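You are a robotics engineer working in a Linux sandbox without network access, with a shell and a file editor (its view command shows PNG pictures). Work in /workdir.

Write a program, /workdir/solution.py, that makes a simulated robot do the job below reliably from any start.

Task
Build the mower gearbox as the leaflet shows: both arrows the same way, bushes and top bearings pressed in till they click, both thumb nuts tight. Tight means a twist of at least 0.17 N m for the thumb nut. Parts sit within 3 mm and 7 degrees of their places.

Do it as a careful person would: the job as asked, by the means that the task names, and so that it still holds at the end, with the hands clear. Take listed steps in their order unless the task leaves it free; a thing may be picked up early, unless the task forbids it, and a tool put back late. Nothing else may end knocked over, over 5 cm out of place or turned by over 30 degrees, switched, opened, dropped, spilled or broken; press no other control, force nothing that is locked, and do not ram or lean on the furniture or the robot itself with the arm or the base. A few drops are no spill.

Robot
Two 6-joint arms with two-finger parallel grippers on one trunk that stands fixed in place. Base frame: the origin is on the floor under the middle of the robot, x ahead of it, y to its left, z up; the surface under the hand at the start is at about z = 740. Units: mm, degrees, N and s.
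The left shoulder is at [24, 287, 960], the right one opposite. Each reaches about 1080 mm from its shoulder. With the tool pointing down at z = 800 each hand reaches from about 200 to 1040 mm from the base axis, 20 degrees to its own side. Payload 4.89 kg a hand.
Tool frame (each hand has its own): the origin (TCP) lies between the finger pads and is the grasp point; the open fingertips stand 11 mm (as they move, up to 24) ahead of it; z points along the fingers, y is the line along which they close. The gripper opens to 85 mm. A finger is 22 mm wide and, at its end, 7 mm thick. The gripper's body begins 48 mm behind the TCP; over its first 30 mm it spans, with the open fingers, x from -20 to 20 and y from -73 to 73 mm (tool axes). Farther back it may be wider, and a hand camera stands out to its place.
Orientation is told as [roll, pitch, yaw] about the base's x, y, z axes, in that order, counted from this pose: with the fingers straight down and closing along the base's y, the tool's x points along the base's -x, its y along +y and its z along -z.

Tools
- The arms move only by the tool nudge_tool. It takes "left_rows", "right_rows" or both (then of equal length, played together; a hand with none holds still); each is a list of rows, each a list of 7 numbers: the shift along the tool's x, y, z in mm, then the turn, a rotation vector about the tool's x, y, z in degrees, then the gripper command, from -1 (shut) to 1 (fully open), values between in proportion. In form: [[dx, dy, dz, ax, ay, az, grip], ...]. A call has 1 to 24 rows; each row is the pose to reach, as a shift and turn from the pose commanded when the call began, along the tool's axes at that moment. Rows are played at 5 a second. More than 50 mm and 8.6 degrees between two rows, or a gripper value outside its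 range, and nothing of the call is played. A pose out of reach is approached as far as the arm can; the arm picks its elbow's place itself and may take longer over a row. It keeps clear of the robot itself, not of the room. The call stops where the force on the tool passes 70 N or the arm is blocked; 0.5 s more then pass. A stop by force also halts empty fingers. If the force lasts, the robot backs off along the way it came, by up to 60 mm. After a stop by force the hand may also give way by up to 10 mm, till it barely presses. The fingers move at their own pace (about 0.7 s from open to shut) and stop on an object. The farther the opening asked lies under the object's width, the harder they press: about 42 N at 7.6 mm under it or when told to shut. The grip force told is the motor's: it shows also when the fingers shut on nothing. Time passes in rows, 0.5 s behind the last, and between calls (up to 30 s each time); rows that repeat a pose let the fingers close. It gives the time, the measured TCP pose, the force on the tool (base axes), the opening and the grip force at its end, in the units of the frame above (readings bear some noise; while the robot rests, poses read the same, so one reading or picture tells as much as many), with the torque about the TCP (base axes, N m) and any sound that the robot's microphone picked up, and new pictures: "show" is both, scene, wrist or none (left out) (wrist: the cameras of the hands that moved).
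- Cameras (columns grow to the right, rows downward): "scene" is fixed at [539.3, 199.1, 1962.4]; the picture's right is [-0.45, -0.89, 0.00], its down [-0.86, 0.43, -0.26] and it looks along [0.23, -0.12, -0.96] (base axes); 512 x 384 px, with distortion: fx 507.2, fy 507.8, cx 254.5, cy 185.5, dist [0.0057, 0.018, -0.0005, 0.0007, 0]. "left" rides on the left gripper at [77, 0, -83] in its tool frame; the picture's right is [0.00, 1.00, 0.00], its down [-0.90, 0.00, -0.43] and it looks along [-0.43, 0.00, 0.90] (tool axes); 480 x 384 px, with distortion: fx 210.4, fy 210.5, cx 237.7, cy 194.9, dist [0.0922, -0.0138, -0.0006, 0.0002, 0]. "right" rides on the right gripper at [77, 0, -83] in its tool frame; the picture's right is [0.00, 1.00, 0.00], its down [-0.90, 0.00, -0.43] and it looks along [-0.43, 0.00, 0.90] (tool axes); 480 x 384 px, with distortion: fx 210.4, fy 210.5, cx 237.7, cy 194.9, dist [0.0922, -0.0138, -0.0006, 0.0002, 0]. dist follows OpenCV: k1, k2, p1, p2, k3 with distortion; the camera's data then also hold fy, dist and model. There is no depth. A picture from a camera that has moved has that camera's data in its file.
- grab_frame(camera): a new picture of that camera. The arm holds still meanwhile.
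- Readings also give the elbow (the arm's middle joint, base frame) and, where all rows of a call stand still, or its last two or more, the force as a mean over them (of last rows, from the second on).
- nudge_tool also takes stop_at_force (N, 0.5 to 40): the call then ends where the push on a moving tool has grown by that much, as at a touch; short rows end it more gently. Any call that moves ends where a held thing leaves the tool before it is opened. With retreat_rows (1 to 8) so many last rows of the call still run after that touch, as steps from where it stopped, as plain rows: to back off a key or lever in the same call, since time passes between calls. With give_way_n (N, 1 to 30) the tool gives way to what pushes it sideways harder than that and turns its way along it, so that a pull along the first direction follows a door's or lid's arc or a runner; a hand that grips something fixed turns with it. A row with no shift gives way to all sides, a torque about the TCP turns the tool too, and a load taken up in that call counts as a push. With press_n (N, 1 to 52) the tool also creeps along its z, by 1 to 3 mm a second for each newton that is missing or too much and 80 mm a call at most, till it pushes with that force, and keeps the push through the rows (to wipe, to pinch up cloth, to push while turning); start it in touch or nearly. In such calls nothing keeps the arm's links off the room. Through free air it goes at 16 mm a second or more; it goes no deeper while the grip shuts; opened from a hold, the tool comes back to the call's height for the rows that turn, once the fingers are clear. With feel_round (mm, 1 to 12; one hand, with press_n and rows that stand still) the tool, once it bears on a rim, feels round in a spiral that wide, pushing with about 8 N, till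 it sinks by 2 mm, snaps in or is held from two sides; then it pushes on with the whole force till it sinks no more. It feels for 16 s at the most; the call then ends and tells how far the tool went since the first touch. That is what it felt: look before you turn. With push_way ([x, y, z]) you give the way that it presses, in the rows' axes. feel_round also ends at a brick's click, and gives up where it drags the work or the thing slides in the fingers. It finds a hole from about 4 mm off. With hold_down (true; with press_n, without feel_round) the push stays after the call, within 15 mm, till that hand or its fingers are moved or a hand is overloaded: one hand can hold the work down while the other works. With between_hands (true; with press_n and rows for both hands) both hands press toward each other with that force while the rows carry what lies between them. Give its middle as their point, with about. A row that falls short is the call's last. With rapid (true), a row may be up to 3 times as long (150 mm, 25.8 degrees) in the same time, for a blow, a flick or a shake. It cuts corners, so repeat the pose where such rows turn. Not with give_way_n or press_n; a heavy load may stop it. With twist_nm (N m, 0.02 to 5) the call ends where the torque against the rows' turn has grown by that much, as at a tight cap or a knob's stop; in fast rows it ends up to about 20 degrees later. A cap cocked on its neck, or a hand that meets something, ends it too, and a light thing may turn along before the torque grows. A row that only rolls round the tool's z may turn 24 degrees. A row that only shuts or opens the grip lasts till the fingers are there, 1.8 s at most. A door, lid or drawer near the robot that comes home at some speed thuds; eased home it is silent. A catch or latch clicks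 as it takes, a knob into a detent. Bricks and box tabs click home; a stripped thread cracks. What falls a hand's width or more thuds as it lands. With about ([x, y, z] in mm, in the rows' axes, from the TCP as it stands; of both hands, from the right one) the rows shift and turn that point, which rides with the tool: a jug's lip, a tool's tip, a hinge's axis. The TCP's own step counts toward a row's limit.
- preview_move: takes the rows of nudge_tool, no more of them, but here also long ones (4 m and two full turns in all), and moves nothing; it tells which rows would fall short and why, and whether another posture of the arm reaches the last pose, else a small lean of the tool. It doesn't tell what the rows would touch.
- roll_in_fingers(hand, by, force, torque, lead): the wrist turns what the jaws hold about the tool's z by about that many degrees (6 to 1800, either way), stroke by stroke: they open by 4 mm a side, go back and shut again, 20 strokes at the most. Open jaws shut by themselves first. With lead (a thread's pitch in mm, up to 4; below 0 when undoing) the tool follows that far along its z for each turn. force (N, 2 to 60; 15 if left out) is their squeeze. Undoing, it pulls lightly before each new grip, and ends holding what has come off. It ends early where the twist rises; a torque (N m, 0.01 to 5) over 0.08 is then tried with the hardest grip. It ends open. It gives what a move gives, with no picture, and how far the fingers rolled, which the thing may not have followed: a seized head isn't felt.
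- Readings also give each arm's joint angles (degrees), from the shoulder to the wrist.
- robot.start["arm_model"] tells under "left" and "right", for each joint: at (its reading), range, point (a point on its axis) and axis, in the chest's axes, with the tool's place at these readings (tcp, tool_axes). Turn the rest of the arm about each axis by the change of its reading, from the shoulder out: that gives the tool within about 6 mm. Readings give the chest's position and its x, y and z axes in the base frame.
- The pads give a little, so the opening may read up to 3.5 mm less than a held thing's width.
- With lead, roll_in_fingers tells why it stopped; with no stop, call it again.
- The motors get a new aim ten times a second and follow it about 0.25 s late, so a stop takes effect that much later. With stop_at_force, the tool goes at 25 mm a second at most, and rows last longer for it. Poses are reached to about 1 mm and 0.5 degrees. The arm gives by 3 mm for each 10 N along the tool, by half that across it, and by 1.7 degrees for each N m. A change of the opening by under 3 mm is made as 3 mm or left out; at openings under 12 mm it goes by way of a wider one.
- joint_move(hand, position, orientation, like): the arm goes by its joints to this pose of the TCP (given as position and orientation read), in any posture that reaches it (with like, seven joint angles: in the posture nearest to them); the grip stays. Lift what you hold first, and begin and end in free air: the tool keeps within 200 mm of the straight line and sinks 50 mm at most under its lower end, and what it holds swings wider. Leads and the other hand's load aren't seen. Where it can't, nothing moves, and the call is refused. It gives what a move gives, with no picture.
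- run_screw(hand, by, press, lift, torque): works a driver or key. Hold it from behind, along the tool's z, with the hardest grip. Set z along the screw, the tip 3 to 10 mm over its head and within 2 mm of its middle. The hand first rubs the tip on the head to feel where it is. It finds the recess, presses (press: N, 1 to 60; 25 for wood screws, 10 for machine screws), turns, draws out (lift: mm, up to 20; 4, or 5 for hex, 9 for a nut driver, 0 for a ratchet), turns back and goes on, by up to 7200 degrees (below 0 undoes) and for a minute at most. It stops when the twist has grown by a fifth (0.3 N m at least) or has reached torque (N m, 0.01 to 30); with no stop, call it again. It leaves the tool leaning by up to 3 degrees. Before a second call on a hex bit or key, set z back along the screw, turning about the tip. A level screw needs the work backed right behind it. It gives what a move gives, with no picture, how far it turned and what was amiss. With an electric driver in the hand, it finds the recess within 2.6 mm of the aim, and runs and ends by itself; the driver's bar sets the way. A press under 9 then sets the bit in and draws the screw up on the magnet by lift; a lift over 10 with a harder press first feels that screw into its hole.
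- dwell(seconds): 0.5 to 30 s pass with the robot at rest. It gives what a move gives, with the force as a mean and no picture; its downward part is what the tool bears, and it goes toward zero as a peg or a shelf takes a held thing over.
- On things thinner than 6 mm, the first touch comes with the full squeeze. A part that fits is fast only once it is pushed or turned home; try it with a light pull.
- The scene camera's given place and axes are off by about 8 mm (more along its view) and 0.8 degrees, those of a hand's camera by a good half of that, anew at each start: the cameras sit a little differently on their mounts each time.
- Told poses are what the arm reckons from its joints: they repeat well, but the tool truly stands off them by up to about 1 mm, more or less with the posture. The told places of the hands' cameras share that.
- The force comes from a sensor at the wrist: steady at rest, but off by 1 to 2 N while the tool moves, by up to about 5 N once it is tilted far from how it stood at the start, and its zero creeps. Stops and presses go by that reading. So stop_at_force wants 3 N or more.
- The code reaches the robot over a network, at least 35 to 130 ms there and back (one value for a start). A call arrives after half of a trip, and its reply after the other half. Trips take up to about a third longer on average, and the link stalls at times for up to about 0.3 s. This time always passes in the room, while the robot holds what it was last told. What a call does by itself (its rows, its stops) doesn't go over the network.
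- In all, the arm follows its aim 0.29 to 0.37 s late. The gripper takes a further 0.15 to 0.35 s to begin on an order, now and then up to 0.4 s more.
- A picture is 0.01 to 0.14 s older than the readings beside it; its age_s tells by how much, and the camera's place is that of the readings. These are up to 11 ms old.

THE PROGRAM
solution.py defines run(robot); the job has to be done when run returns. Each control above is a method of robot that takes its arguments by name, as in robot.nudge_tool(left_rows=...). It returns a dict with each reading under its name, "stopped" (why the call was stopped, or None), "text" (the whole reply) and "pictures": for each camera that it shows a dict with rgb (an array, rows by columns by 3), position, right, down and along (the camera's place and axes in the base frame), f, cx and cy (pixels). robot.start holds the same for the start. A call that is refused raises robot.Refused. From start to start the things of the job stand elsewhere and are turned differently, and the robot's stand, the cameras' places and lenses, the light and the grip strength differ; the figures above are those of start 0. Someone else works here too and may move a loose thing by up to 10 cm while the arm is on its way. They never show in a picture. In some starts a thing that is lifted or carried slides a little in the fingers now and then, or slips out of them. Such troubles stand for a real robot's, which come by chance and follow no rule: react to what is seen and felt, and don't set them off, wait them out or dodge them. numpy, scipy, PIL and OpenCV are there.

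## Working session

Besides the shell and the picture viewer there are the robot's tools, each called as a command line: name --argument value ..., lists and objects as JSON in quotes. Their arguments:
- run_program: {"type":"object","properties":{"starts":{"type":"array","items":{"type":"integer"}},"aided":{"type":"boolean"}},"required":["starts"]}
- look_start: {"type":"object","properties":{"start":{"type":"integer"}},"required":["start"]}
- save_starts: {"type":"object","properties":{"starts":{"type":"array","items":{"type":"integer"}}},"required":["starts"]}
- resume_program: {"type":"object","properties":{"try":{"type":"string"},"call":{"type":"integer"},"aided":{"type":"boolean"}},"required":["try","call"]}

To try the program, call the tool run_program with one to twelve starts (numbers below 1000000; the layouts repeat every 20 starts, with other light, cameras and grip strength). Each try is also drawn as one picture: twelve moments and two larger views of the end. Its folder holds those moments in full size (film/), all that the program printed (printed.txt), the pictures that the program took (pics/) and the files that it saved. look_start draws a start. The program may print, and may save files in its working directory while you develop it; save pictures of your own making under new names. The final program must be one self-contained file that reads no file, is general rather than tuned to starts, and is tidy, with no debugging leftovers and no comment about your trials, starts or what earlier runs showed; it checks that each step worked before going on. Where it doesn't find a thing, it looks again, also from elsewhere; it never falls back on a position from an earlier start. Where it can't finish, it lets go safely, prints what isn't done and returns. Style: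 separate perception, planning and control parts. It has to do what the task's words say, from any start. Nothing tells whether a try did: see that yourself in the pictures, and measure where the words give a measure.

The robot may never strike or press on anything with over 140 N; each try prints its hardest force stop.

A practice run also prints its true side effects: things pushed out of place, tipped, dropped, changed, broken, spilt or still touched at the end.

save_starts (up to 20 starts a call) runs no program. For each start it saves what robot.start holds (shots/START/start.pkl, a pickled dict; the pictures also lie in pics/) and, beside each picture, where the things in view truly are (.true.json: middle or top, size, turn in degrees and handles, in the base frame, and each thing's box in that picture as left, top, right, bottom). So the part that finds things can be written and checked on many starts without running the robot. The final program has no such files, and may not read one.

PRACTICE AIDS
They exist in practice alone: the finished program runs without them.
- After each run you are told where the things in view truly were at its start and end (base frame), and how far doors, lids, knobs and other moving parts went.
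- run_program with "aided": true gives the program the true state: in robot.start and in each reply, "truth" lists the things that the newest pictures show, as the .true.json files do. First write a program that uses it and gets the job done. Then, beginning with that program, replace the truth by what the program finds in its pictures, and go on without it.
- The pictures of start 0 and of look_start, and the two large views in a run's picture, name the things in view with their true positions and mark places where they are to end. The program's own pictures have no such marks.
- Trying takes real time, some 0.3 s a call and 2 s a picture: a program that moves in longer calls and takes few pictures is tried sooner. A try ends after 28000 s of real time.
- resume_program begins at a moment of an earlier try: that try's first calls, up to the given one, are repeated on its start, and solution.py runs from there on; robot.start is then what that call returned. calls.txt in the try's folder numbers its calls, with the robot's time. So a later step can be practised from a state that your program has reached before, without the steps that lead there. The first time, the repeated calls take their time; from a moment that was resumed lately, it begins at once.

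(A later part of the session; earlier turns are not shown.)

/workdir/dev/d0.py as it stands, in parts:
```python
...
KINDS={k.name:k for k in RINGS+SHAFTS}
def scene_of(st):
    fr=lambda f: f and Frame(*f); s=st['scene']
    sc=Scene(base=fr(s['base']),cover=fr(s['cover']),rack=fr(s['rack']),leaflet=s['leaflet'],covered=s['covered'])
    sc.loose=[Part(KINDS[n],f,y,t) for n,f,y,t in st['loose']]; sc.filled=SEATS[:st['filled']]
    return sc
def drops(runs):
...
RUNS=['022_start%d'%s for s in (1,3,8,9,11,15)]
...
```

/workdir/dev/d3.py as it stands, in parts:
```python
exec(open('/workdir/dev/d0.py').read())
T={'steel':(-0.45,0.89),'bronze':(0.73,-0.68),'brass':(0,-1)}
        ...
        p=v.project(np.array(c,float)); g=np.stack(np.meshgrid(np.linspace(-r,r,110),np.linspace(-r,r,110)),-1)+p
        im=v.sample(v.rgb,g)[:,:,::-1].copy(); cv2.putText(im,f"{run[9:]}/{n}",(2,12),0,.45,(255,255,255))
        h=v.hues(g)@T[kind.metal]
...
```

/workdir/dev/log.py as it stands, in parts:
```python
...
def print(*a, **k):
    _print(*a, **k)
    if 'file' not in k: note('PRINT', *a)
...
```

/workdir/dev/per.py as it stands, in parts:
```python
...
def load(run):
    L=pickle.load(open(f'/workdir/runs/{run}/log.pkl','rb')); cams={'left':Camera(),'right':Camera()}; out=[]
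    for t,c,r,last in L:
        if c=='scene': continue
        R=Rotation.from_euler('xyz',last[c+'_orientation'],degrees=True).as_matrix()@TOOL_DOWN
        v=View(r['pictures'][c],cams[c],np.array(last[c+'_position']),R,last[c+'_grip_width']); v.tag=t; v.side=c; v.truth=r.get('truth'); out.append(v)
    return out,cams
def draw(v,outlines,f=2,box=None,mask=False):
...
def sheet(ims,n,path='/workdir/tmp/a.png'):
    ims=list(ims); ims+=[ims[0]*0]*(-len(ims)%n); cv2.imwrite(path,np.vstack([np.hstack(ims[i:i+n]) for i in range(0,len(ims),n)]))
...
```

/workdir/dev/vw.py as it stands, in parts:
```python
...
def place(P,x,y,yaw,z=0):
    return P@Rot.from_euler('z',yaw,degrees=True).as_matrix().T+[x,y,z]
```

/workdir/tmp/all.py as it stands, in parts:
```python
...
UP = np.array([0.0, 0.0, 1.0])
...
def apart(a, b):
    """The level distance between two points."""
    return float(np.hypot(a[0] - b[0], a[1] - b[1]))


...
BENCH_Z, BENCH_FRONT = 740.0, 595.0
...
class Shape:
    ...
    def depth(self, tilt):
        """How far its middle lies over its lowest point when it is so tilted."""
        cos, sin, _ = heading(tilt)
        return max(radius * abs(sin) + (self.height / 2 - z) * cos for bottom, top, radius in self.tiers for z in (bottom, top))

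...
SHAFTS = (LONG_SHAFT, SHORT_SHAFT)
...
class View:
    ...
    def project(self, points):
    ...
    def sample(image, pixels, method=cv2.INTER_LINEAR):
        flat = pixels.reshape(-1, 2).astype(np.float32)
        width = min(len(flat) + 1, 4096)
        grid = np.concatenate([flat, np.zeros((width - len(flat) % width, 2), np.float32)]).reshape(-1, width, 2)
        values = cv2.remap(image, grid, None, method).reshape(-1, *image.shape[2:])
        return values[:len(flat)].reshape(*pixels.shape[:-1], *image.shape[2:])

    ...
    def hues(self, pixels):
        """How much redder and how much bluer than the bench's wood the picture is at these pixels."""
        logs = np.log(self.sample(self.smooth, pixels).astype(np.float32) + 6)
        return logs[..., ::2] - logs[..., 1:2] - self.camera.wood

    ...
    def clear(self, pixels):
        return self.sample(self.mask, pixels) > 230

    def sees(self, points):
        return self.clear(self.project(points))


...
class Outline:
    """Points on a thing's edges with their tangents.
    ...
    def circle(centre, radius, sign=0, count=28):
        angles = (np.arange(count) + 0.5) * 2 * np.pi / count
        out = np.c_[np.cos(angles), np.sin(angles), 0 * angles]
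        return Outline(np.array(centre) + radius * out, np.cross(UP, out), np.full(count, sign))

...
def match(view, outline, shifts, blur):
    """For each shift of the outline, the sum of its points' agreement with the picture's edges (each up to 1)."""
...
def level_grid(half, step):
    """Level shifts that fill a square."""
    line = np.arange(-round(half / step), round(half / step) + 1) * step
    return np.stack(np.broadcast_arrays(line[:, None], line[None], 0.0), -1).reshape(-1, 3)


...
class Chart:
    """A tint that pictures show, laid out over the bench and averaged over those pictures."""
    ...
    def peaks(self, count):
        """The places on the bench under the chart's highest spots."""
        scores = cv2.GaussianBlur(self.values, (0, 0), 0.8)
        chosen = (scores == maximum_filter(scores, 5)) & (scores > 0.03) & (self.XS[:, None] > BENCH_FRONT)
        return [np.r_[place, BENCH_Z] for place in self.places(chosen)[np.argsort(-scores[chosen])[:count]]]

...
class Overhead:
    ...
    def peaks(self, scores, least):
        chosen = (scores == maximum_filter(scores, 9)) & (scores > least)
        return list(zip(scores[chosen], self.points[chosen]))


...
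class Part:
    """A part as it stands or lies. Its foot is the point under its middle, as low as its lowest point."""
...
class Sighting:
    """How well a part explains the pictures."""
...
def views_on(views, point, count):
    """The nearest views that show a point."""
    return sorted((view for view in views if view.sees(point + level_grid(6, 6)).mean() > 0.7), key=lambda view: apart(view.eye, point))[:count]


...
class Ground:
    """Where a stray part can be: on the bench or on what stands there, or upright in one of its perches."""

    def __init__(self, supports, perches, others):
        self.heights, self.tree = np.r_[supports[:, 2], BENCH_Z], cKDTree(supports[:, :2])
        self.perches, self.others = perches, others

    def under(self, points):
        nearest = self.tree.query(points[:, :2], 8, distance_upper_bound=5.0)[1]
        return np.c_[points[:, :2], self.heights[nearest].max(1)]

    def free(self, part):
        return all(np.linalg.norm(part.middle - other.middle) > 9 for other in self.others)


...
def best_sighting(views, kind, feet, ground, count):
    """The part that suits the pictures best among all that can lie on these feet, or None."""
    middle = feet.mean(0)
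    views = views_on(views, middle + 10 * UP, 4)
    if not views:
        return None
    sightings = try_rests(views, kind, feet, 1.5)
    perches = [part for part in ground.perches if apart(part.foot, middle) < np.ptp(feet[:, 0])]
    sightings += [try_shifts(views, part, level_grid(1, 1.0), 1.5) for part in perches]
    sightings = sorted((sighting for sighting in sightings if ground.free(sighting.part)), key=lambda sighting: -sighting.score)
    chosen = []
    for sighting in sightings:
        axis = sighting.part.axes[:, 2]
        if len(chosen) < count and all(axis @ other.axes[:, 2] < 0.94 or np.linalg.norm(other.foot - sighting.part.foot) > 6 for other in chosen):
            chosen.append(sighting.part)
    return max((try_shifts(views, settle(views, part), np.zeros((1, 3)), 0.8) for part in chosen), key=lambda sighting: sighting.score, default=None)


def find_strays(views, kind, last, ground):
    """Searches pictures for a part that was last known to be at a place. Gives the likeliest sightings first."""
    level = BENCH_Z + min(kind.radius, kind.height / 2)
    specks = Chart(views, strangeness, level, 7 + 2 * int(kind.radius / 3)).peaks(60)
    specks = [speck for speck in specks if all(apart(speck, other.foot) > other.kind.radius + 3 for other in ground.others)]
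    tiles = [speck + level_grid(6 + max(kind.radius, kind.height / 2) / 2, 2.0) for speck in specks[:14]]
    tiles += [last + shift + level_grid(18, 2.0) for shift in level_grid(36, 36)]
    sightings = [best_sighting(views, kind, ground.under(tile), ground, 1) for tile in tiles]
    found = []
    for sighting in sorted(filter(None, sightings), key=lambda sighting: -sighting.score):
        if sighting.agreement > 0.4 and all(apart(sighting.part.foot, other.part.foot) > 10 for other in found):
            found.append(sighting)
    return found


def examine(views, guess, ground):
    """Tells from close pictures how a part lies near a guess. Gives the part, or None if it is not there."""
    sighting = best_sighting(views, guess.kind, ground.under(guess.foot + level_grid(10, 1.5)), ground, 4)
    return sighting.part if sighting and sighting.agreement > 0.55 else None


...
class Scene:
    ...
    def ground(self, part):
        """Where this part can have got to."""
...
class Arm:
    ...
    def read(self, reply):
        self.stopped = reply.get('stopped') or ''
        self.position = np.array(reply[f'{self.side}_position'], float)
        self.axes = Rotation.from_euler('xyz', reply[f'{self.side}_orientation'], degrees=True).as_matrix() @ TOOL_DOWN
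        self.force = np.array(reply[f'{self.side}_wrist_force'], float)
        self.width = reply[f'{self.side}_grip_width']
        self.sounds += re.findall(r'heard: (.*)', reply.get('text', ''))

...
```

View /workdir/tmp/a.png

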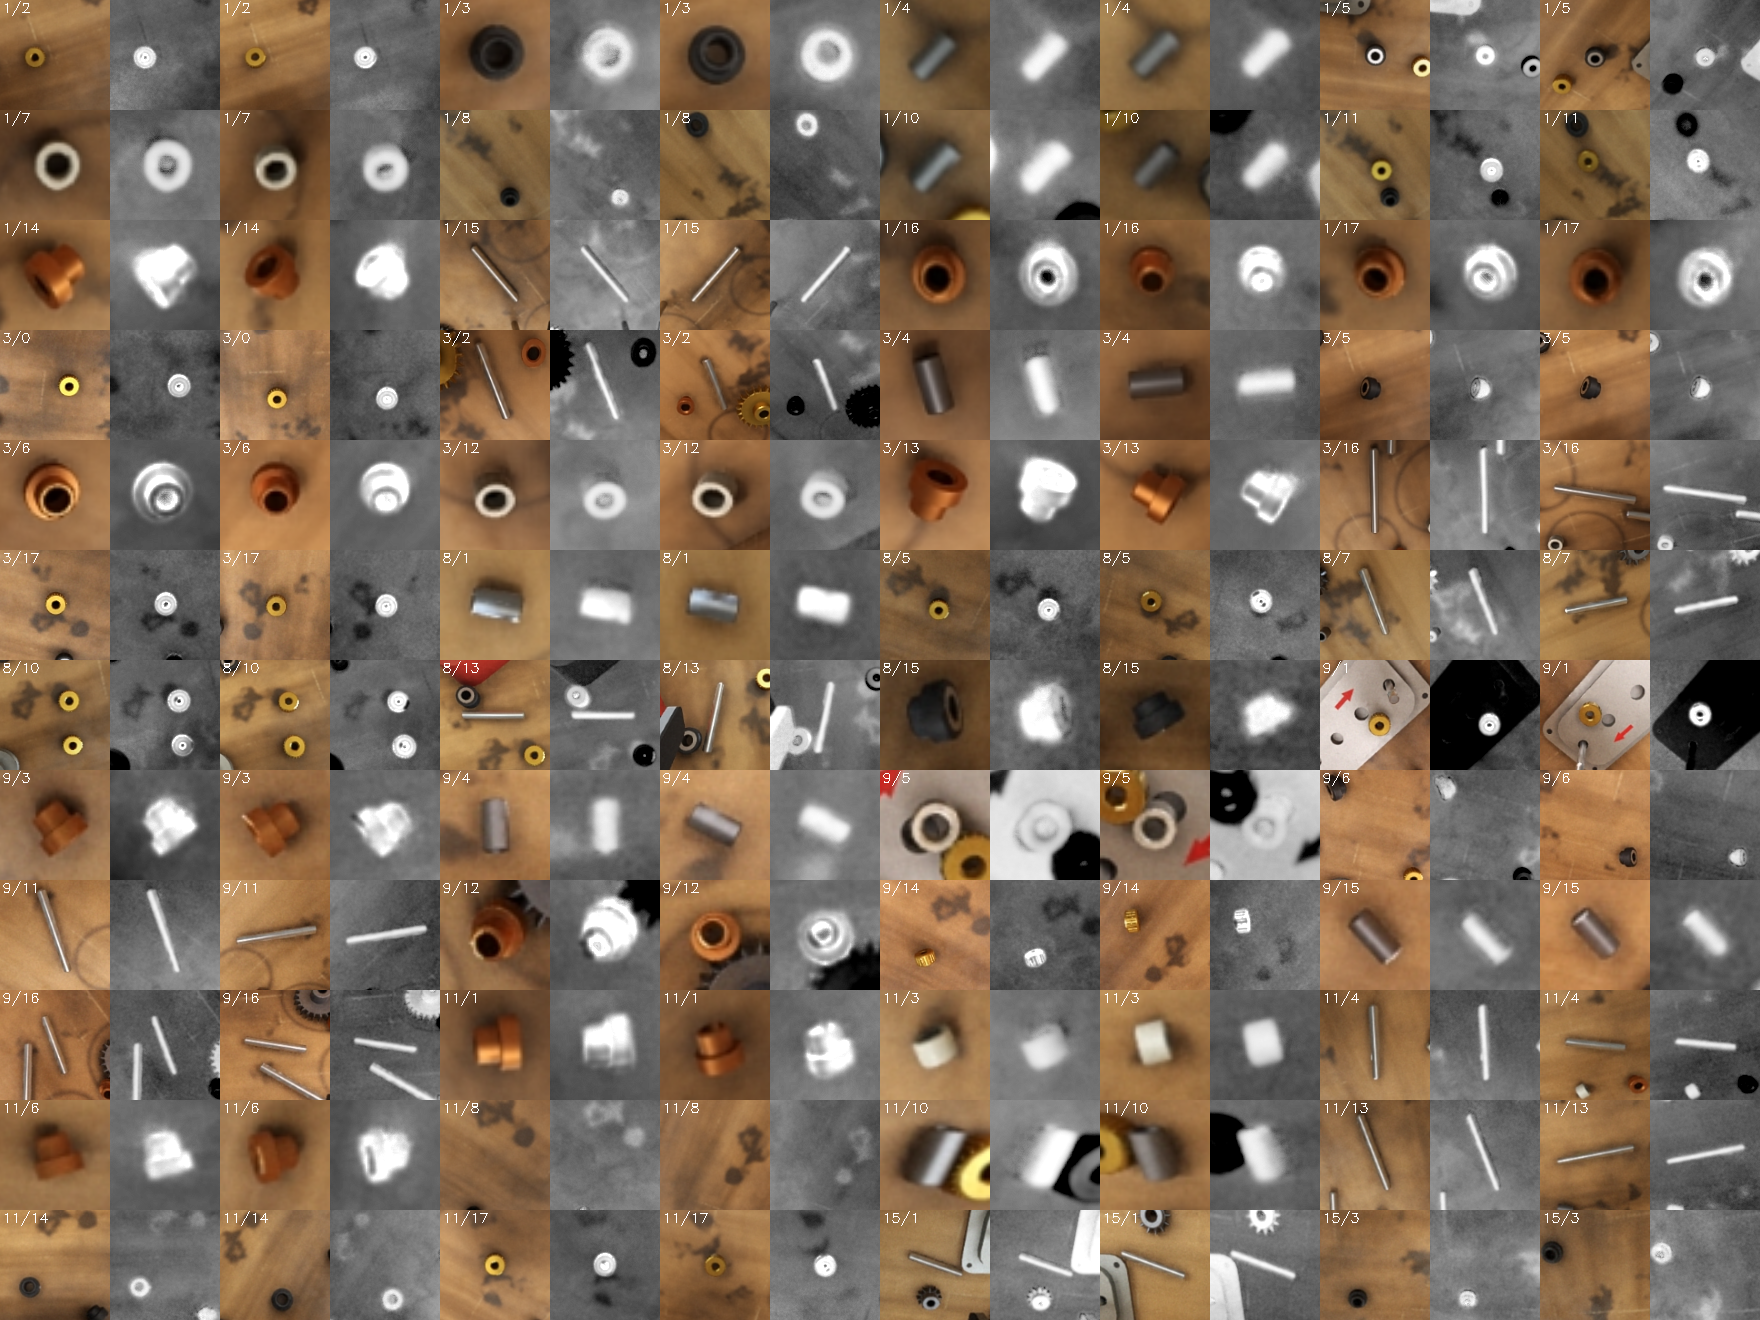

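```bash
cd /workdir; cp -r src tmp/src_023; cat > src/16_strays.py <<'E'
# ----------------------------------------------------------------------------------------------
# Perception: parts that have been dropped or moved
# ----------------------------------------------------------------------------------------------

TINTS = {'steel': (-0.45, 0.89), 'bronze': (0.73, -0.68), 'brass': (0.0, -1.0)}


class Ground:
    """Where a stray part can be: on the bench or on what stands there, or upright in one of its perches."""

    def __init__(self, supports, perches, others):
        self.heights, self.tree = np.r_[supports[:, 2], BENCH_Z], cKDTree(supports[:, :2])
        self.perches, self.others = perches, others

    def under(self, points):
        nearest = self.tree.query(points[:, :2], 8, distance_upper_bound=5.0)[1]
        return np.c_[points[:, :2], self.heights[nearest].max(1)]

    def free(self, part):
        return all(np.linalg.norm(part.middle - other.middle) > 9 for other in self.others)


def tint(metal, hues):
    """How far colours are off the wood's, towards a metal's: from about 0 to 1."""
    return np.clip(hues @ np.float32(TINTS[metal]) / 0.35, -0.3, 1)


@lru_cache(maxsize=8)
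def picture_tint(view, metal):
    return tint(metal, view.hues(np.indices(view.rgb.shape[1::-1]).T).astype(np.float32))


@lru_cache
def tier_corners(kind):
    return [np.concatenate([Outline.circle((0, 0, z), radius, count=20).points for z in (bottom, top)]) for bottom, top, radius in kind.cores + kind.walls]


def stands_out(view, part, shifts):
    """For each shift of a part, how well its silhouette matches a patch of its colour in the picture (up to 1)."""
    axes, origin, middle = part.axes, part.origin, part.middle
    hulls = [view.project(corners @ axes.T + origin) for corners in tier_corners(part.kind)]
    margin = 2 + round(4 * view.focus[0] / np.linalg.norm(middle - view.eye))
    corner = np.floor(np.min(hulls, (0, 1))) - margin
    size = np.ceil(np.max(hulls, (0, 1)) - corner).astype(int) + margin + 1
    cover = np.zeros(size[::-1] * 3, np.uint8)
    for hull in hulls:
        cv2.fillConvexPoly(cover, cv2.convexHull(np.round(3 * (hull - corner) + 1).astype(np.int32)), 255)
    cover = cv2.GaussianBlur(cv2.resize(cover, size, interpolation=cv2.INTER_AREA), (0, 0), 1.0)
    cells = np.argwhere(cv2.distanceTransform((cover < 128).view(np.uint8), cv2.DIST_L2, 3).T < margin)
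    cells = cells[view.clear(cells + corner)][::1 + len(cells) * len(shifts) // 100000]
    inside = cover.T[tuple(cells.T)] / 255
    if (inside > 0.5).sum() < 8:
        return np.zeros(len(shifts))
    pixels = cells + corner + (view.project(middle + shifts) - view.project(middle))[:, None]
    tints = view.sample(picture_tint(view, part.kind.metal), pixels)
    return tints @ (inside - inside.mean()) / len(inside) / np.sqrt((inside.var() + 1e-6) * (tints.var(1) + 0.02))


def weigh(views, part, shifts, blur):
    """The shift of a part that suits the pictures best, by its edges and its silhouette alike."""
    edges, count = 0.0, 1
    for view in views:
        outline = part.outline(view.eye)
        edges, count = edges + match(view, outline, shifts, blur), count + view.sees(outline.points).sum()
    scores = edges / count + np.mean([stands_out(view, part, shifts) for view in views], 0)
    return Sighting(replace(part, foot=part.foot + shifts[scores.argmax()]), edges[scores.argmax()] / count, scores.max())


def ways_to_lie(kind):
    step = min(20.0, 600.0 / kind.height)
    return [(yaw, tilt) for tilt in kind.rests
            for yaw in np.arange(0, 360 - 180 * (kind.alike_both_ways and tilt == 90) if tilt % 180 else 1, step)]


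def settle(views, part):
    """Brings a part's place, and its tilt unless it stands, to where they suit the pictures best."""
    kind = part.kind
    angle = 60 / (kind.height + kind.radius)
    for step in (2.0, 1.0, 1.0, 0.5):
        turns = [(0, 0)] if part.tilt % 180 == 0 else [(0, 0), (2, 0), (-2, 0), (0, 1), (0, -1)]
        trials = [Part(kind, part.middle - kind.depth(part.tilt + tilt) * UP, part.yaw + yaw, part.tilt + tilt) for yaw, tilt in np.multiply(turns, angle * step)]
        shifts = np.concatenate([level_grid(step, step / 2) + rise * step * UP for rise in (-0.5, 0, 0.5)])
        best = max((weigh(views, trial, shifts, 0.8) for trial in trials), key=lambda sighting: sighting.score)
        part = best.part
    return best


def best_sighting(views, kind, feet, ground, count):
    """The part that suits the pictures best among all that can lie on these feet, or None."""
    middle = feet.mean(0)
    views = views_on(views, middle + 10 * UP, 4)
    if not views:
        return None
    sightings = [weigh(views, Part(kind, middle, *way), feet - middle, 1.5) for way in ways_to_lie(kind)]
    sightings += [weigh(views, part, level_grid(1, 1.0), 1.5) for part in ground.perches if apart(part.foot, middle) < np.ptp(feet[:, 0])]
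    chosen = []
    for sighting in sorted(sightings, key=lambda sighting: -sighting.score):
        part = sighting.part
        if len(chosen) < count and ground.free(part):
            if all(part.axes[:, 2] @ other.axes[:, 2] < 0.9 or np.linalg.norm(other.foot - part.foot) > 6 for other in chosen):
                chosen.append(part)
    return max((settle(views, part) for part in chosen), key=lambda sighting: sighting.score, default=None)


def find_strays(views, kind, last, ground):
    """Searches pictures for a part that was last known to be at a place. Gives the likeliest sightings first."""
    level = BENCH_Z + min(kind.radius, kind.height / 2)
    specks = Chart(views, partial(tint, kind.metal), level, 7 + 2 * int(kind.radius / 3)).peaks(60)
    specks = [speck for speck in specks if all(apart(speck, other.foot) > other.kind.radius + 3 for other in ground.others)]
    tiles = [speck + level_grid(6 + max(kind.radius, kind.height / 2) / 2, 2.0) for speck in specks[:14]]
    tiles += [last + shift + level_grid(18, 2.0) for shift in level_grid(36, 36)]
    sightings = [best_sighting(views, kind, ground.under(tile), ground, 1) for tile in tiles]
    found = []
    for sighting in sorted(filter(None, sightings), key=lambda sighting: -sighting.score):
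        if sighting.score > 0.6 and all(apart(sighting.part.foot, other.part.foot) > 10 for other in found):
            found.append(sighting)
    return found


def examine(views, guess, ground):
    """Tells from close pictures how a part lies near a guess. Gives the part, or None if it is not there."""
    return best_sighting(views, guess.kind, ground.under(guess.foot + level_grid(9, 1.5)), ground, 4)


E
cat > dev/d4.py <<'E'
exec(open('/workdir/dev/d0.py').read())
import os
os.environ['OMP_NUM_THREADS']='1'; cv2.setNumThreads(1)
ims=[]; sel=sys.argv[2:] 
for run,n,st,wide,close in drops([RUNS[int(c)] for c in sys.argv[1]]):
    t=st.get('truth'); kind=KINDS[st['search'][0]]
    if sel and not any(s in kind.name for s in sel): continue
    sc=scene_of(st); part=sc.loose[st['search'][2]]; g=sc.ground(part); t0=time.process_time()
    fs=find_strays(wide,kind,st['search'][1],g); t1=time.process_time()
    d=lambda s: f"{s.part.foot-[0,0,740]} y{s.part.yaw:.0f} t{s.part.tilt:.0f} a{s.agreement:.2f} s{s.score:.2f}"+(f" err {apart(s.part.foot,t['centre']):.1f}" if t else '')
    e=fs and examine(close or wide,fs[0].part,g)
    print(run[9:],n,kind.name,'T',t and t['tilt'],'|',fs and d(fs[0]),'| next',[round(float(s.score),2) for s in fs[1:3]],'| ex',len(close),e and d(e),f'{t1-t0:.1f}s',flush=True)
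    if e:
        for v in (close or wide)[:2]:
            im=cv2.resize(draw(v,[e.part.outline(v.eye)],4,(e.part.middle,(25 if kind.radius<20 and kind not in SHAFTS else 55))),(150,150),interpolation=cv2.INTER_AREA); cv2.putText(im,f"{run[9:]}/{n}",(2,12),0,.45,(255,255,255)); ims.append(im)
sheet(ims,12,f'/workdir/tmp/a{sys.argv[1]}.png')
E
export OMP_NUM_THREADS=1 OPENBLAS_NUM_THREADS=1; (timeout 570 python3 dev/d4.py 012 > tmp/o1.txt 2>&1 & timeout 570 python3 dev/d4.py 345 > tmp/o2.txt 2>&1; wait); cat tmp/o1.txt tmp/o2.txt
```

```text
1 0 large gear T 0 | [755.   387.75  -2.25] y0 t180 a0.60 s1.31 err 0.2 | next [1.23, 0.72] | ex 0 [754.75 387.5    0.75] y0 t0 a0.63 s1.41 err 0.6 11.2s
1 2 thumb nut T None | [ 721.   -234.25    0.  ] y0 t0 a0.83 s1.71 | next [0.63, 0.61] | ex 0 [ 721.25 -234.5    -0.25] y0 t0 a0.83 s1.71 3.4s
1 3 top bearing T 180 | [ 689.75 -279.5    -0.25] y0 t180 a0.84 s1.69 err 1.5 | next [0.95, 0.8] | ex 3 [ 690.   -278.5     0.75] y0 t180 a0.79 s1.65 err 0.5 9.0s
1 4 dowel T 90 | [867.25 113.5    1.59] y6 t88 a0.42 s1.33 err 0.9 | next [0.97, 0.92] | ex 3 [867.75 111.75  -0.56] y0 t86 a0.47 s1.36 err 1.3 2.9s
1 5 top bearing T None | [ 729.75 -175.      0.25] y0 t0 a0.85 s1.70 | next [0.8, 0.74] | ex 0 [ 729.5  -174.75    0.25] y0 t0 a0.85 s1.70 8.9s
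1 6 small gear T 0 | [815.   177.75  -1.75] y0 t0 a0.76 s1.42 err 2.5 | next [1.25, 0.9] | ex 0 [815.   178.25  -1.25] y0 t0 a0.75 s1.43 err 2.0 7.8s
1 7 spacer T 180 | [933.5  319.75   0.25] y0 t0 a0.94 s1.78 err 1.3 | next [0.9, 0.86] | ex 3 [933.25 320.     0.5 ] y0 t0 a0.92 s1.81 err 1.0 2.7s
1 8 top bearing T None | [704.5   91.75   0.5 ] y0 t180 a0.79 s1.68 | next [0.83, 0.83] | ex 0 [704.5   92.     0.25] y0 t180 a0.80 s1.68 9.9s
1 9 pulley T 0 | [ 864.25 -233.5    -2.25] y0 t180 a0.90 s1.78 err 0.9 | next [1.06, 0.91] | ex 0 [ 864.   -233.5    -2.25] y0 t180 a0.90 s1.78 err 1.1 10.3s
1 10 dowel T 90 | [ 738.75 -203.     -0.45] y164 t91 a0.40 s1.29 err 1.0 | next [1.26, 1.15] | ex 3 [ 738.75 -203.5     0.34] y164 t88 a0.46 s1.33 err 0.6 2.9s
1 11 thumb nut T None | [719.75 129.     1.  ] y0 t0 a0.87 s1.78 | next [0.66, 0.64] | ex 0 [720. 129.   1.] y0 t0 a0.87 s1.78 3.3s
1 12 short shaft T 0 | [860.    38.75   6.26] y93 t89 a0.82 s1.35 err 303.3 | next [1.18, 1.17] | ex 0 [860.    39.25   7.  ] y93 t90 a0.81 s1.34 err 302.8 24.6s
1 13 double gear T 0 | [777.   270.75  -0.75] y0 t0 a0.63 s1.18 err 1.2 | next [0.77, 0.67] | ex 0 [777.   270.5   -0.75] y0 t0 a0.64 s1.19 err 1.5 17.6s
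1 14 bush T 70 | [764.5  179.25  -1.75] y316 t70 a0.68 s1.55 err 0.9 | next [1.2, 0.75] | ex 0 [764.5  179.25  -1.75] y316 t70 a0.68 s1.55 err 0.9 8.4s
1 15 long shaft T 90 | [884.25 420.75   0.25] y91 t89 a0.62 s1.39 err 2.2 | next [0.71, 0.64] | ex 3 [886.5  420.5   -0.25] y91 t91 a0.73 s1.38 err 1.6 50.7s
1 16 bush T 180 | [840.   513.75  -1.25] y0 t180 a0.67 s1.55 err 1.6 | next [0.97] | ex 3 [839.75 513.75  -0.25] y0 t180 a0.75 s1.64 err 1.5 8.2s
1 17 bush T 180 | [705.75 520.5   -1.  ] y0 t180 a0.70 s1.57 err 1.7 | next [0.81, 0.72] | ex 3 [705.5  520.75   0.  ] y0 t180 a0.75 s1.66 err 1.3 8.4s
3 0 thumb nut T None | [ 791.   -454.25    0.75] y0 t0 a0.88 s1.81 | next [0.72] | ex 0 [ 791.   -454.5     0.75] y0 t0 a0.88 s1.81 2.9s
3 1 large gear T 0 | [720.75 392.75  -0.25] y0 t0 a0.73 s1.44 err 0.8 | next [0.71] | ex 0 [720.5  393.     0.25] y0 t0 a0.73 s1.44 err 1.1 12.6s
3 2 short shaft T 90 | [771.  186.   -0.5] y68 t90 a0.52 s1.33 err 1.4 | next [0.86, 0.81] | ex 3 [771.   185.75  -0.25] y69 t90 a0.57 s1.31 err 1.2 33.5s
3 3 dowel T 90 | [723.    45.     0.59] y109 t88 a0.48 s1.33 err 0.0 | next [1.26, 1.25] | ex 3 [722.75  45.75  -0.75] y109 t90 a0.58 s1.42 err 0.8 3.4s
3 4 dowel T 90 | [868.25 417.75  -0.94] y64 t84 a0.54 s1.41 err 0.8 | next [0.9, 0.88] | ex 3 [868.5  418.    -0.95] y64 t89 a0.61 s1.46 err 0.5 3.4s
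3 5 top bearing T None | [ 713.75 -253.     -1.25] y238 t66 a0.63 s1.37 | next [0.93, 0.89] | ex 0 [ 714.  -253.    -0.5] y238 t66 a0.64 s1.37 8.7s
3 6 bush T 180 | [741.5   96.75  -0.25] y0 t180 a0.73 s1.58 err 0.9 | next [1.01, 0.66] | ex 3 [741.25  96.75  -0.75] y0 t180 a0.78 s1.67 err 1.1 8.2s
3 7 small gear T 0 | [818.25 462.5   -2.25] y0 t0 a0.84 s1.54 err 0.9 | next [0.82, 0.76] | ex 0 [818.5  462.25  -2.25] y0 t0 a0.84 s1.53 err 0.6 7.7s
3 9 pulley T 0 | [703.   516.5   -2.25] y0 t180 a0.92 s1.76 err 1.1 | next [0.68] | ex 0 [703.   516.5   -2.25] y0 t180 a0.92 s1.76 err 1.1 11.0s
3 10 double gear T 0 | [846.28 -43.59  17.25] y0 t0 a0.59 s1.18 err 0.8 | next [] | ex 0 [846.28 -43.34  17.5 ] y0 t0 a0.59 s1.18 err 1.0 20.2s
3 11 bush T 0 | [717.5  -44.    -0.75] y0 t0 a0.86 s1.65 err 1.1 | next [0.77, 0.75] | ex 0 [717.75 -44.25  -1.25] y0 t0 a0.86 s1.65 err 1.1 8.0s
3 12 spacer T 180 | [885.25 258.5    0.75] y0 t0 a0.83 s1.60 err 0.9 | next [0.95, 0.81] | ex 3 [885.  258.5   0. ] y0 t0 a0.89 s1.69 err 1.1 2.9s
3 13 bush T 70 | [830.5  239.    -1.21] y312 t68 a0.41 s1.20 err 2.7 | next [0.64] | ex 0 [828.75 239.25  -1.15] y202 t66 a0.44 s1.29 err 1.5 9.3s
3 14 short shaft T 90 | [890.25 386.75   0.52] y62 t89 a0.70 s1.48 err 1.1 | next [1.24, 0.97] | ex 3 [890.   386.5   -0.23] y62 t89 a0.65 s1.29 err 1.1 34.3s
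3 15 top bearing T 0 | [ 729.   -365.25    0.25] y0 t0 a0.92 s1.80 err 1.2 | next [1.45, 1.26] | ex 3 [ 729.   -365.25    0.25] y0 t0 a0.91 s1.77 err 1.2 10.2s
3 16 long shaft T 90 | [838.25 325.75  -1.75] y62 t91 a0.58 s1.39 err 1.9 | next [1.34, 1.27] | ex 3 [839.  325.5   0. ] y63 t90 a0.64 s1.40 err 1.1 55.1s
3 17 thumb nut T None | [ 803.   -330.25   -0.5 ] y0 t0 a0.85 s1.76 | next [1.61, 0.68] | ex 0 [ 803.   -330.5    -0.25] y0 t0 a0.85 s1.76 3.0s
8 0 long shaft T 90 | [825.75 401.25   0.75] y67 t90 a0.68 s1.57 err 0.4 | next [1.19, 0.8] | ex 3 [826.25 401.75  -0.25] y67 t91 a0.64 s1.47 err 0.8 49.5s
8 1 dowel T 90 | [775.   443.5   -1.75] y151 t85 a0.56 s1.47 err 1.1 | next [0.96, 0.96] | ex 3 [774.75 443.75  -0.86] y151 t87 a0.65 s1.57 err 0.8 3.1s
8 2 bush T 0 | [818.75   2.    17.  ] y0 t0 a0.87 s1.68 err 0.8 | next [1.29, 0.65] | ex 0 [818.75   2.5   17.25] y0 t0 a0.87 s1.68 err 0.9 7.4s
8 3 top bearing T 0 | [ 836.25 -221.      0.  ] y0 t0 a0.90 s1.76 err 0.8 | next [1.05, 0.99] | ex 3 [ 836.25 -220.75    0.  ] y0 t0 a0.89 s1.76 err 0.8 8.5s
8 4 pulley T 0 | [ 707.5  -171.     -2.25] y0 t180 a0.95 s1.85 err 0.5 | next [0.93, 0.84] | ex 0 [ 707.5  -171.     -2.25] y0 t180 a0.95 s1.85 err 0.5 9.7s
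8 5 thumb nut T None | [ 761.75 -276.25    0.  ] y0 t0 a0.84 s1.69 | next [] | ex 0 [ 761.5  -276.25    0.25] y0 t0 a0.84 s1.69 3.5s
8 6 large gear T 0 | [879.75 540.5   -1.25] y0 t0 a0.72 s1.36 err 0.9 | next [0.69] | ex 0 [880.   540.5   -1.25] y0 t0 a0.73 s1.37 err 1.1 10.3s
9 0 top bearing T 180 | [900.5  -11.25  -0.25] y0 t180 a0.81 s1.66 err 0.6 | next [1.05, 0.75] | ex 3 [900.75 -11.25   0.  ] y0 t180 a0.82 s1.66 err 0.4 10.1s
9 1 thumb nut T None | [ 876.2  -174.47   17.25] y0 t0 a0.83 s1.70 | next [1.19, 1.12] | ex 0 [ 876.7  -174.47   17.25] y0 t0 a0.82 s1.70 2.6s
9 2 top bearing T 0 | [ 829.59 -167.21   18.  ] y0 t180 a0.90 s0.76 err 0.5 | next [0.7, 0.68] | ex 3 [ 829.59 -167.21   19.  ] y0 t180 a0.87 s0.82 err 0.5 9.5s
9 3 bush T 70 | [722.5  341.5   -1.24] y228 t65 a0.34 s1.22 err 1.6 | next [] | ex 0 [722.5  342.    -0.25] y106 t70 a0.47 s1.32 err 1.1 8.0s
9 4 dowel T 90 | [ 752.   -284.25   -0.13] y4 t82 a0.42 s1.30 err 1.0 | next [1.25, 0.92] | ex 3 [ 752.25 -284.25   -0.66] y6 t88 a0.53 s1.43 err 0.8 2.8s
9 5 spacer T 180 | [ 644.5  -148.      0.25] y80 t90 a0.53 s1.29 err 230.6 | next [1.07, 0.78] | ex 3 None 2.7s
9 6 top bearing T None | [ 830.25 -303.25   -1.29] y304 t61 a0.48 s1.23 | next [1.0, 0.99] | ex 0 [ 830.   -303.     -1.62] y304 t59 a0.51 s1.25 8.4s
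9 7 large gear T 0 | [899.75 198.25  -2.25] y0 t180 a0.56 s1.26 err 0.8 | next [1.05, 0.6] | ex 0 [899.   197.75  -1.  ] y0 t0 a0.70 s1.37 err 0.2 11.8s
9 9 short shaft T 90 | [731.    65.5   -0.24] y96 t91 a0.59 s1.34 err 0.5 | next [1.27, 0.94] | ex 3 [731.    65.25   0.01] y97 t91 a0.67 s1.37 err 0.8 26.4s
9 10 small gear T 0 | [745.25 130.    -2.25] y0 t0 a0.83 s1.41 err 1.0 | next [0.88, 0.72] | ex 0 [745.25 130.25  -2.25] y0 t0 a0.83 s1.41 err 0.8 8.3s
9 11 long shaft T 90 | [789.5  242.    -0.25] y53 t90 a0.65 s1.52 err 0.5 | next [1.33, 0.94] | ex 3 [789.  241.5   0.5] y53 t90 a0.65 s1.47 err 0.5 45.9s
9 12 bush T 149 | [862.25 181.5   -2.25] y0 t0 a0.53 s1.35 err 1.3 | next [0.96, 0.83] | ex 0 [862.   181.25  -2.25] y0 t0 a0.53 s1.35 err 1.0 9.1s
9 13 pulley T 0 | [ 692.25 -330.25   -2.25] y0 t180 a0.94 s1.85 err 0.8 | next [0.81, 0.78] | ex 0 [ 692.25 -330.5    -2.25] y0 t180 a0.94 s1.85 err 0.9 9.4s
9 14 thumb nut T None | [ 711.25 -427.75    0.11] y45 t91 a0.57 s1.44 | next [0.71, 0.69] | ex 0 [ 711.25 -428.     -0.14] y45 t89 a0.56 s1.44 3.5s
9 15 dowel T 90 | [ 807.75 -343.5    -1.32] y58 t81 a0.52 s1.36 err 1.3 | next [0.96, 0.86] | ex 3 [ 808.5  -343.     -0.25] y54 t90 a0.56 s1.43 err 0.5 3.1s
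9 16 short shaft T 90 | [840.75 260.25  -3.46] y73 t87 a0.58 s1.37 err 1.3 | next [1.32, 1.02] | ex 3 [842.   259.5    0.75] y74 t90 a0.61 s1.36 err 0.5 31.9s
9 17 double gear T 0 | [ 795.5 -176.5   17. ] y0 t0 a0.54 s1.23 err 0.7 | next [0.81] | ex 0 [ 795.5 -176.5   17. ] y0 t0 a0.54 s1.23 err 0.7 20.9s
11 0 dowel T 90 | [898.5  414.    -1.13] y76 t82 a0.39 s1.23 err 1.1 | next [1.17, 1.13] | ex 3 [899.25 414.5    0.59] y71 t88 a0.46 s1.23 err 0.6 3.4s
11 1 bush T 90 | [684.   114.75   0.25] y-19 t90 a0.47 s1.31 err 292.8 | next [1.16, 1.05] | ex 0 [687.75 113.75   1.15] y97 t69 a0.55 s1.34 err 289.4 7.7s
11 3 spacer T 90 | [806.75 374.    -1.9 ] y109 t89 a0.57 s1.42 err 1.6 | next [1.05, 0.79] | ex 0 [807. 374.  -2.] y111 t90 a0.57 s1.42 err 1.4 3.0s
11 4 short shaft T 90 | [746.   400.75   0.5 ] y68 t90 a0.63 s1.52 err 1.0 | next [0.89, 0.88] | ex 3 [746.5  401.5    0.01] y69 t89 a0.57 s1.36 err 0.7 29.6s
11 6 bush T 70 | [669.75 109.75  -0.15] y22 t66 a0.52 s1.39 err 0.4 | next [0.73, 0.71] | ex 0 [669.75 109.5   -1.93] y22 t74 a0.49 s1.37 err 0.6 8.4s
11 7 top bearing T 63 | [ 737.5  -238.25   -0.79] y288 t61 a0.59 s1.27 err 0.6 | next [0.89, 0.88] | ex 0 [ 737.75 -238.25   -0.79] y288 t61 a0.60 s1.26 err 0.4 8.5s
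11 8 top bearing T None | [ 657.25 -375.75   -0.74] y42 t88 a0.65 s1.35 | next [1.24, 0.92] | ex 0 [ 657.75 -375.5    -0.5 ] y42 t90 a0.68 s1.35 8.0s
11 9 bush T 0 | [776.75   7.75  16.5 ] y0 t0 a0.76 s1.46 err 0.4 | next [1.2, 0.8] | ex 0 [776.5    8.    16.75] y0 t0 a0.74 s1.46 err 0.5 8.1s
11 10 dowel T 90 | [897.75 -15.25   0.75] y0 t0 a0.31 s1.18 err 279.9 | next [1.08, 1.0] | ex 3 None 3.2s
11 12 short shaft T 90 | [698.75  95.5   -0.98] y5 t89 a0.71 s1.56 err 0.6 | next [0.87, 0.8] | ex 3 [698.5   95.25  -0.24] y4 t91 a0.64 s1.39 err 0.6 33.7s
11 13 long shaft T 90 | [826.   463.25   0.  ] y92 t91 a0.58 s1.43 err 1.2 | next [1.1, 0.97] | ex 3 [826.5  463.25   0.  ] y93 t90 a0.62 s1.39 err 0.9 58.7s
11 14 top bearing T None | [ 690.5  -299.      0.75] y0 t180 a0.78 s1.66 | next [1.27, 1.17] | ex 0 [ 690.5  -299.      0.75] y0 t180 a0.78 s1.66 10.5s
11 15 small gear T 0 | [716.25 279.5   -1.25] y0 t0 a0.85 s1.52 err 0.9 | next [0.8, 0.75] | ex 0 [716.25 279.5   -1.5 ] y0 t0 a0.85 s1.53 err 0.9 8.1s
11 16 pulley T 0 | [ 708.75 -500.5    -2.25] y0 t180 a0.96 s1.81 err 0.6 | next [1.03, 0.87] | ex 0 [ 708.75 -500.25   -2.25] y0 t180 a0.95 s1.80 err 0.8 11.2s
11 17 thumb nut T None | [ 790.   -137.75   -0.25] y0 t0 a0.84 s1.75 | next [1.38, 1.06] | ex 0 [ 789.75 -137.5     0.  ] y0 t0 a0.84 s1.75 2.6s
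15 0 small gear T 0 | [731.5  72.   -1.5] y0 t0 a0.80 s1.55 err 1.8 | next [1.1, 1.05] | ex 0 [731.5  72.   -1.5] y0 t0 a0.80 s1.55 err 1.8 8.6s
15 1 short shaft T 90 | [780.25  73.75   0.  ] y76 t90 a0.51 s1.31 err 0.8 | next [1.09, 1.04] | ex 3 [781.25  73.75   0.51] y78 t91 a0.58 s1.37 err 0.4 31.2s
15 2 double gear T 0 | [771.5 165.   -0.5] y76 t151 a0.52 s1.04 err 11.1 | next [0.82] | ex 0 [771.5  164.5   -1.59] y75 t150 a0.53 s1.04 err 10.7 18.0s
15 3 top bearing T None | [ 680.25 -454.75    0.75] y0 t180 a0.78 s1.64 | next [0.98, 0.75] | ex 0 [ 680. -455.    1.] y0 t180 a0.78 s1.64 9.1s
15 4 thumb nut T None | [ 700.75 -414.25   -0.14] y135 t89 a0.53 s1.45 | next [] | ex 0 [ 700.75 -414.     -1.27] y138 t88 a0.52 s1.44 3.6s
15 5 pulley T 0 | [ 719.75 -389.25   -2.25] y0 t180 a0.94 s1.79 err 0.4 | next [0.89, 0.76] | ex 0 [ 719.75 -389.5    -2.25] y0 t180 a0.94 s1.79 err 0.6 11.7s
15 6 top bearing T 0 | [ 761.25 -263.25    0.75] y0 t0 a0.88 s1.74 err 0.8 | next [0.95, 0.92] | ex 3 [ 761.25 -263.      0.5 ] y0 t0 a0.90 s1.79 err 0.8 7.9s
15 7 dowel T 90 | [874.75 309.25  -1.81] y38 t94 a0.49 s1.33 err 0.8 | next [1.04, 0.99] | ex 3 [874.75 309.    -0.2 ] y40 t91 a0.62 s1.46 err 1.0 2.9s
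```

```bash
cd /workdir; cat > dev/d5.py <<'E'
exec(open('/workdir/dev/d0.py').read())
cv2.setNumThreads(1)
cases=[]
for run,n,st,wide,close in drops(RUNS):
    t=st.get('truth'); kind=KINDS[st['search'][0]]
    sc=scene_of(st); part=sc.loose[st['search'][2]]; g=sc.ground(part)
    if t: c=np.array(t['centre'])
    else:
        if kind in SHAFTS: continue
        c=find_strays(wide,kind,st['search'][1],g)[0].part.middle
    cases.append((run,n,kind.name,c,t and t['tilt']))
pickle.dump(cases,open('/workdir/tmp/cases.pkl','wb'))
E
python3 dev/d5.py; cat > dev/d6.py <<'E'
exec(open('/workdir/dev/d0.py').read())
cv2.setNumThreads(1)
C={(r,n):(k,c,t) for r,n,k,c,t in pickle.load(open('/workdir/tmp/cases.pkl','rb'))}
def cases(names):
    for run,n,st,wide,close in drops(RUNS):
        if (run,n) in C and any(s in C[run,n][0] for s in names):
            k,c,t=C[run,n]; sc=scene_of(st); g=sc.ground(sc.loose[st['search'][2]])
            yield f'{run[9:]}/{n}',KINDS[k],c,t,wide,close,g
if sys.argv[0].endswith('d6.py'):
    ims=[]
    for name,kind,c,t,wide,close,g in cases(sys.argv[1:]):
        e=examine(close or wide,Part(kind,c*[1,1,0]+[0,0,740]),g)
        if e.part.tilt%180==0: continue
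        for v in (close or wide):
            for o in ([],[e.part.outline(v.eye)]):
                im=draw(v,o,8,(e.part.middle,18)); cv2.putText(im,f"{name} {e.part.tilt:.0f} {e.agreement:.2f}",(2,12),0,.45,(255,255,255)); ims.append(im)
    sheet(ims[:42],6)
E
python3 dev/d6.py bush
```

```text
(no output)
```

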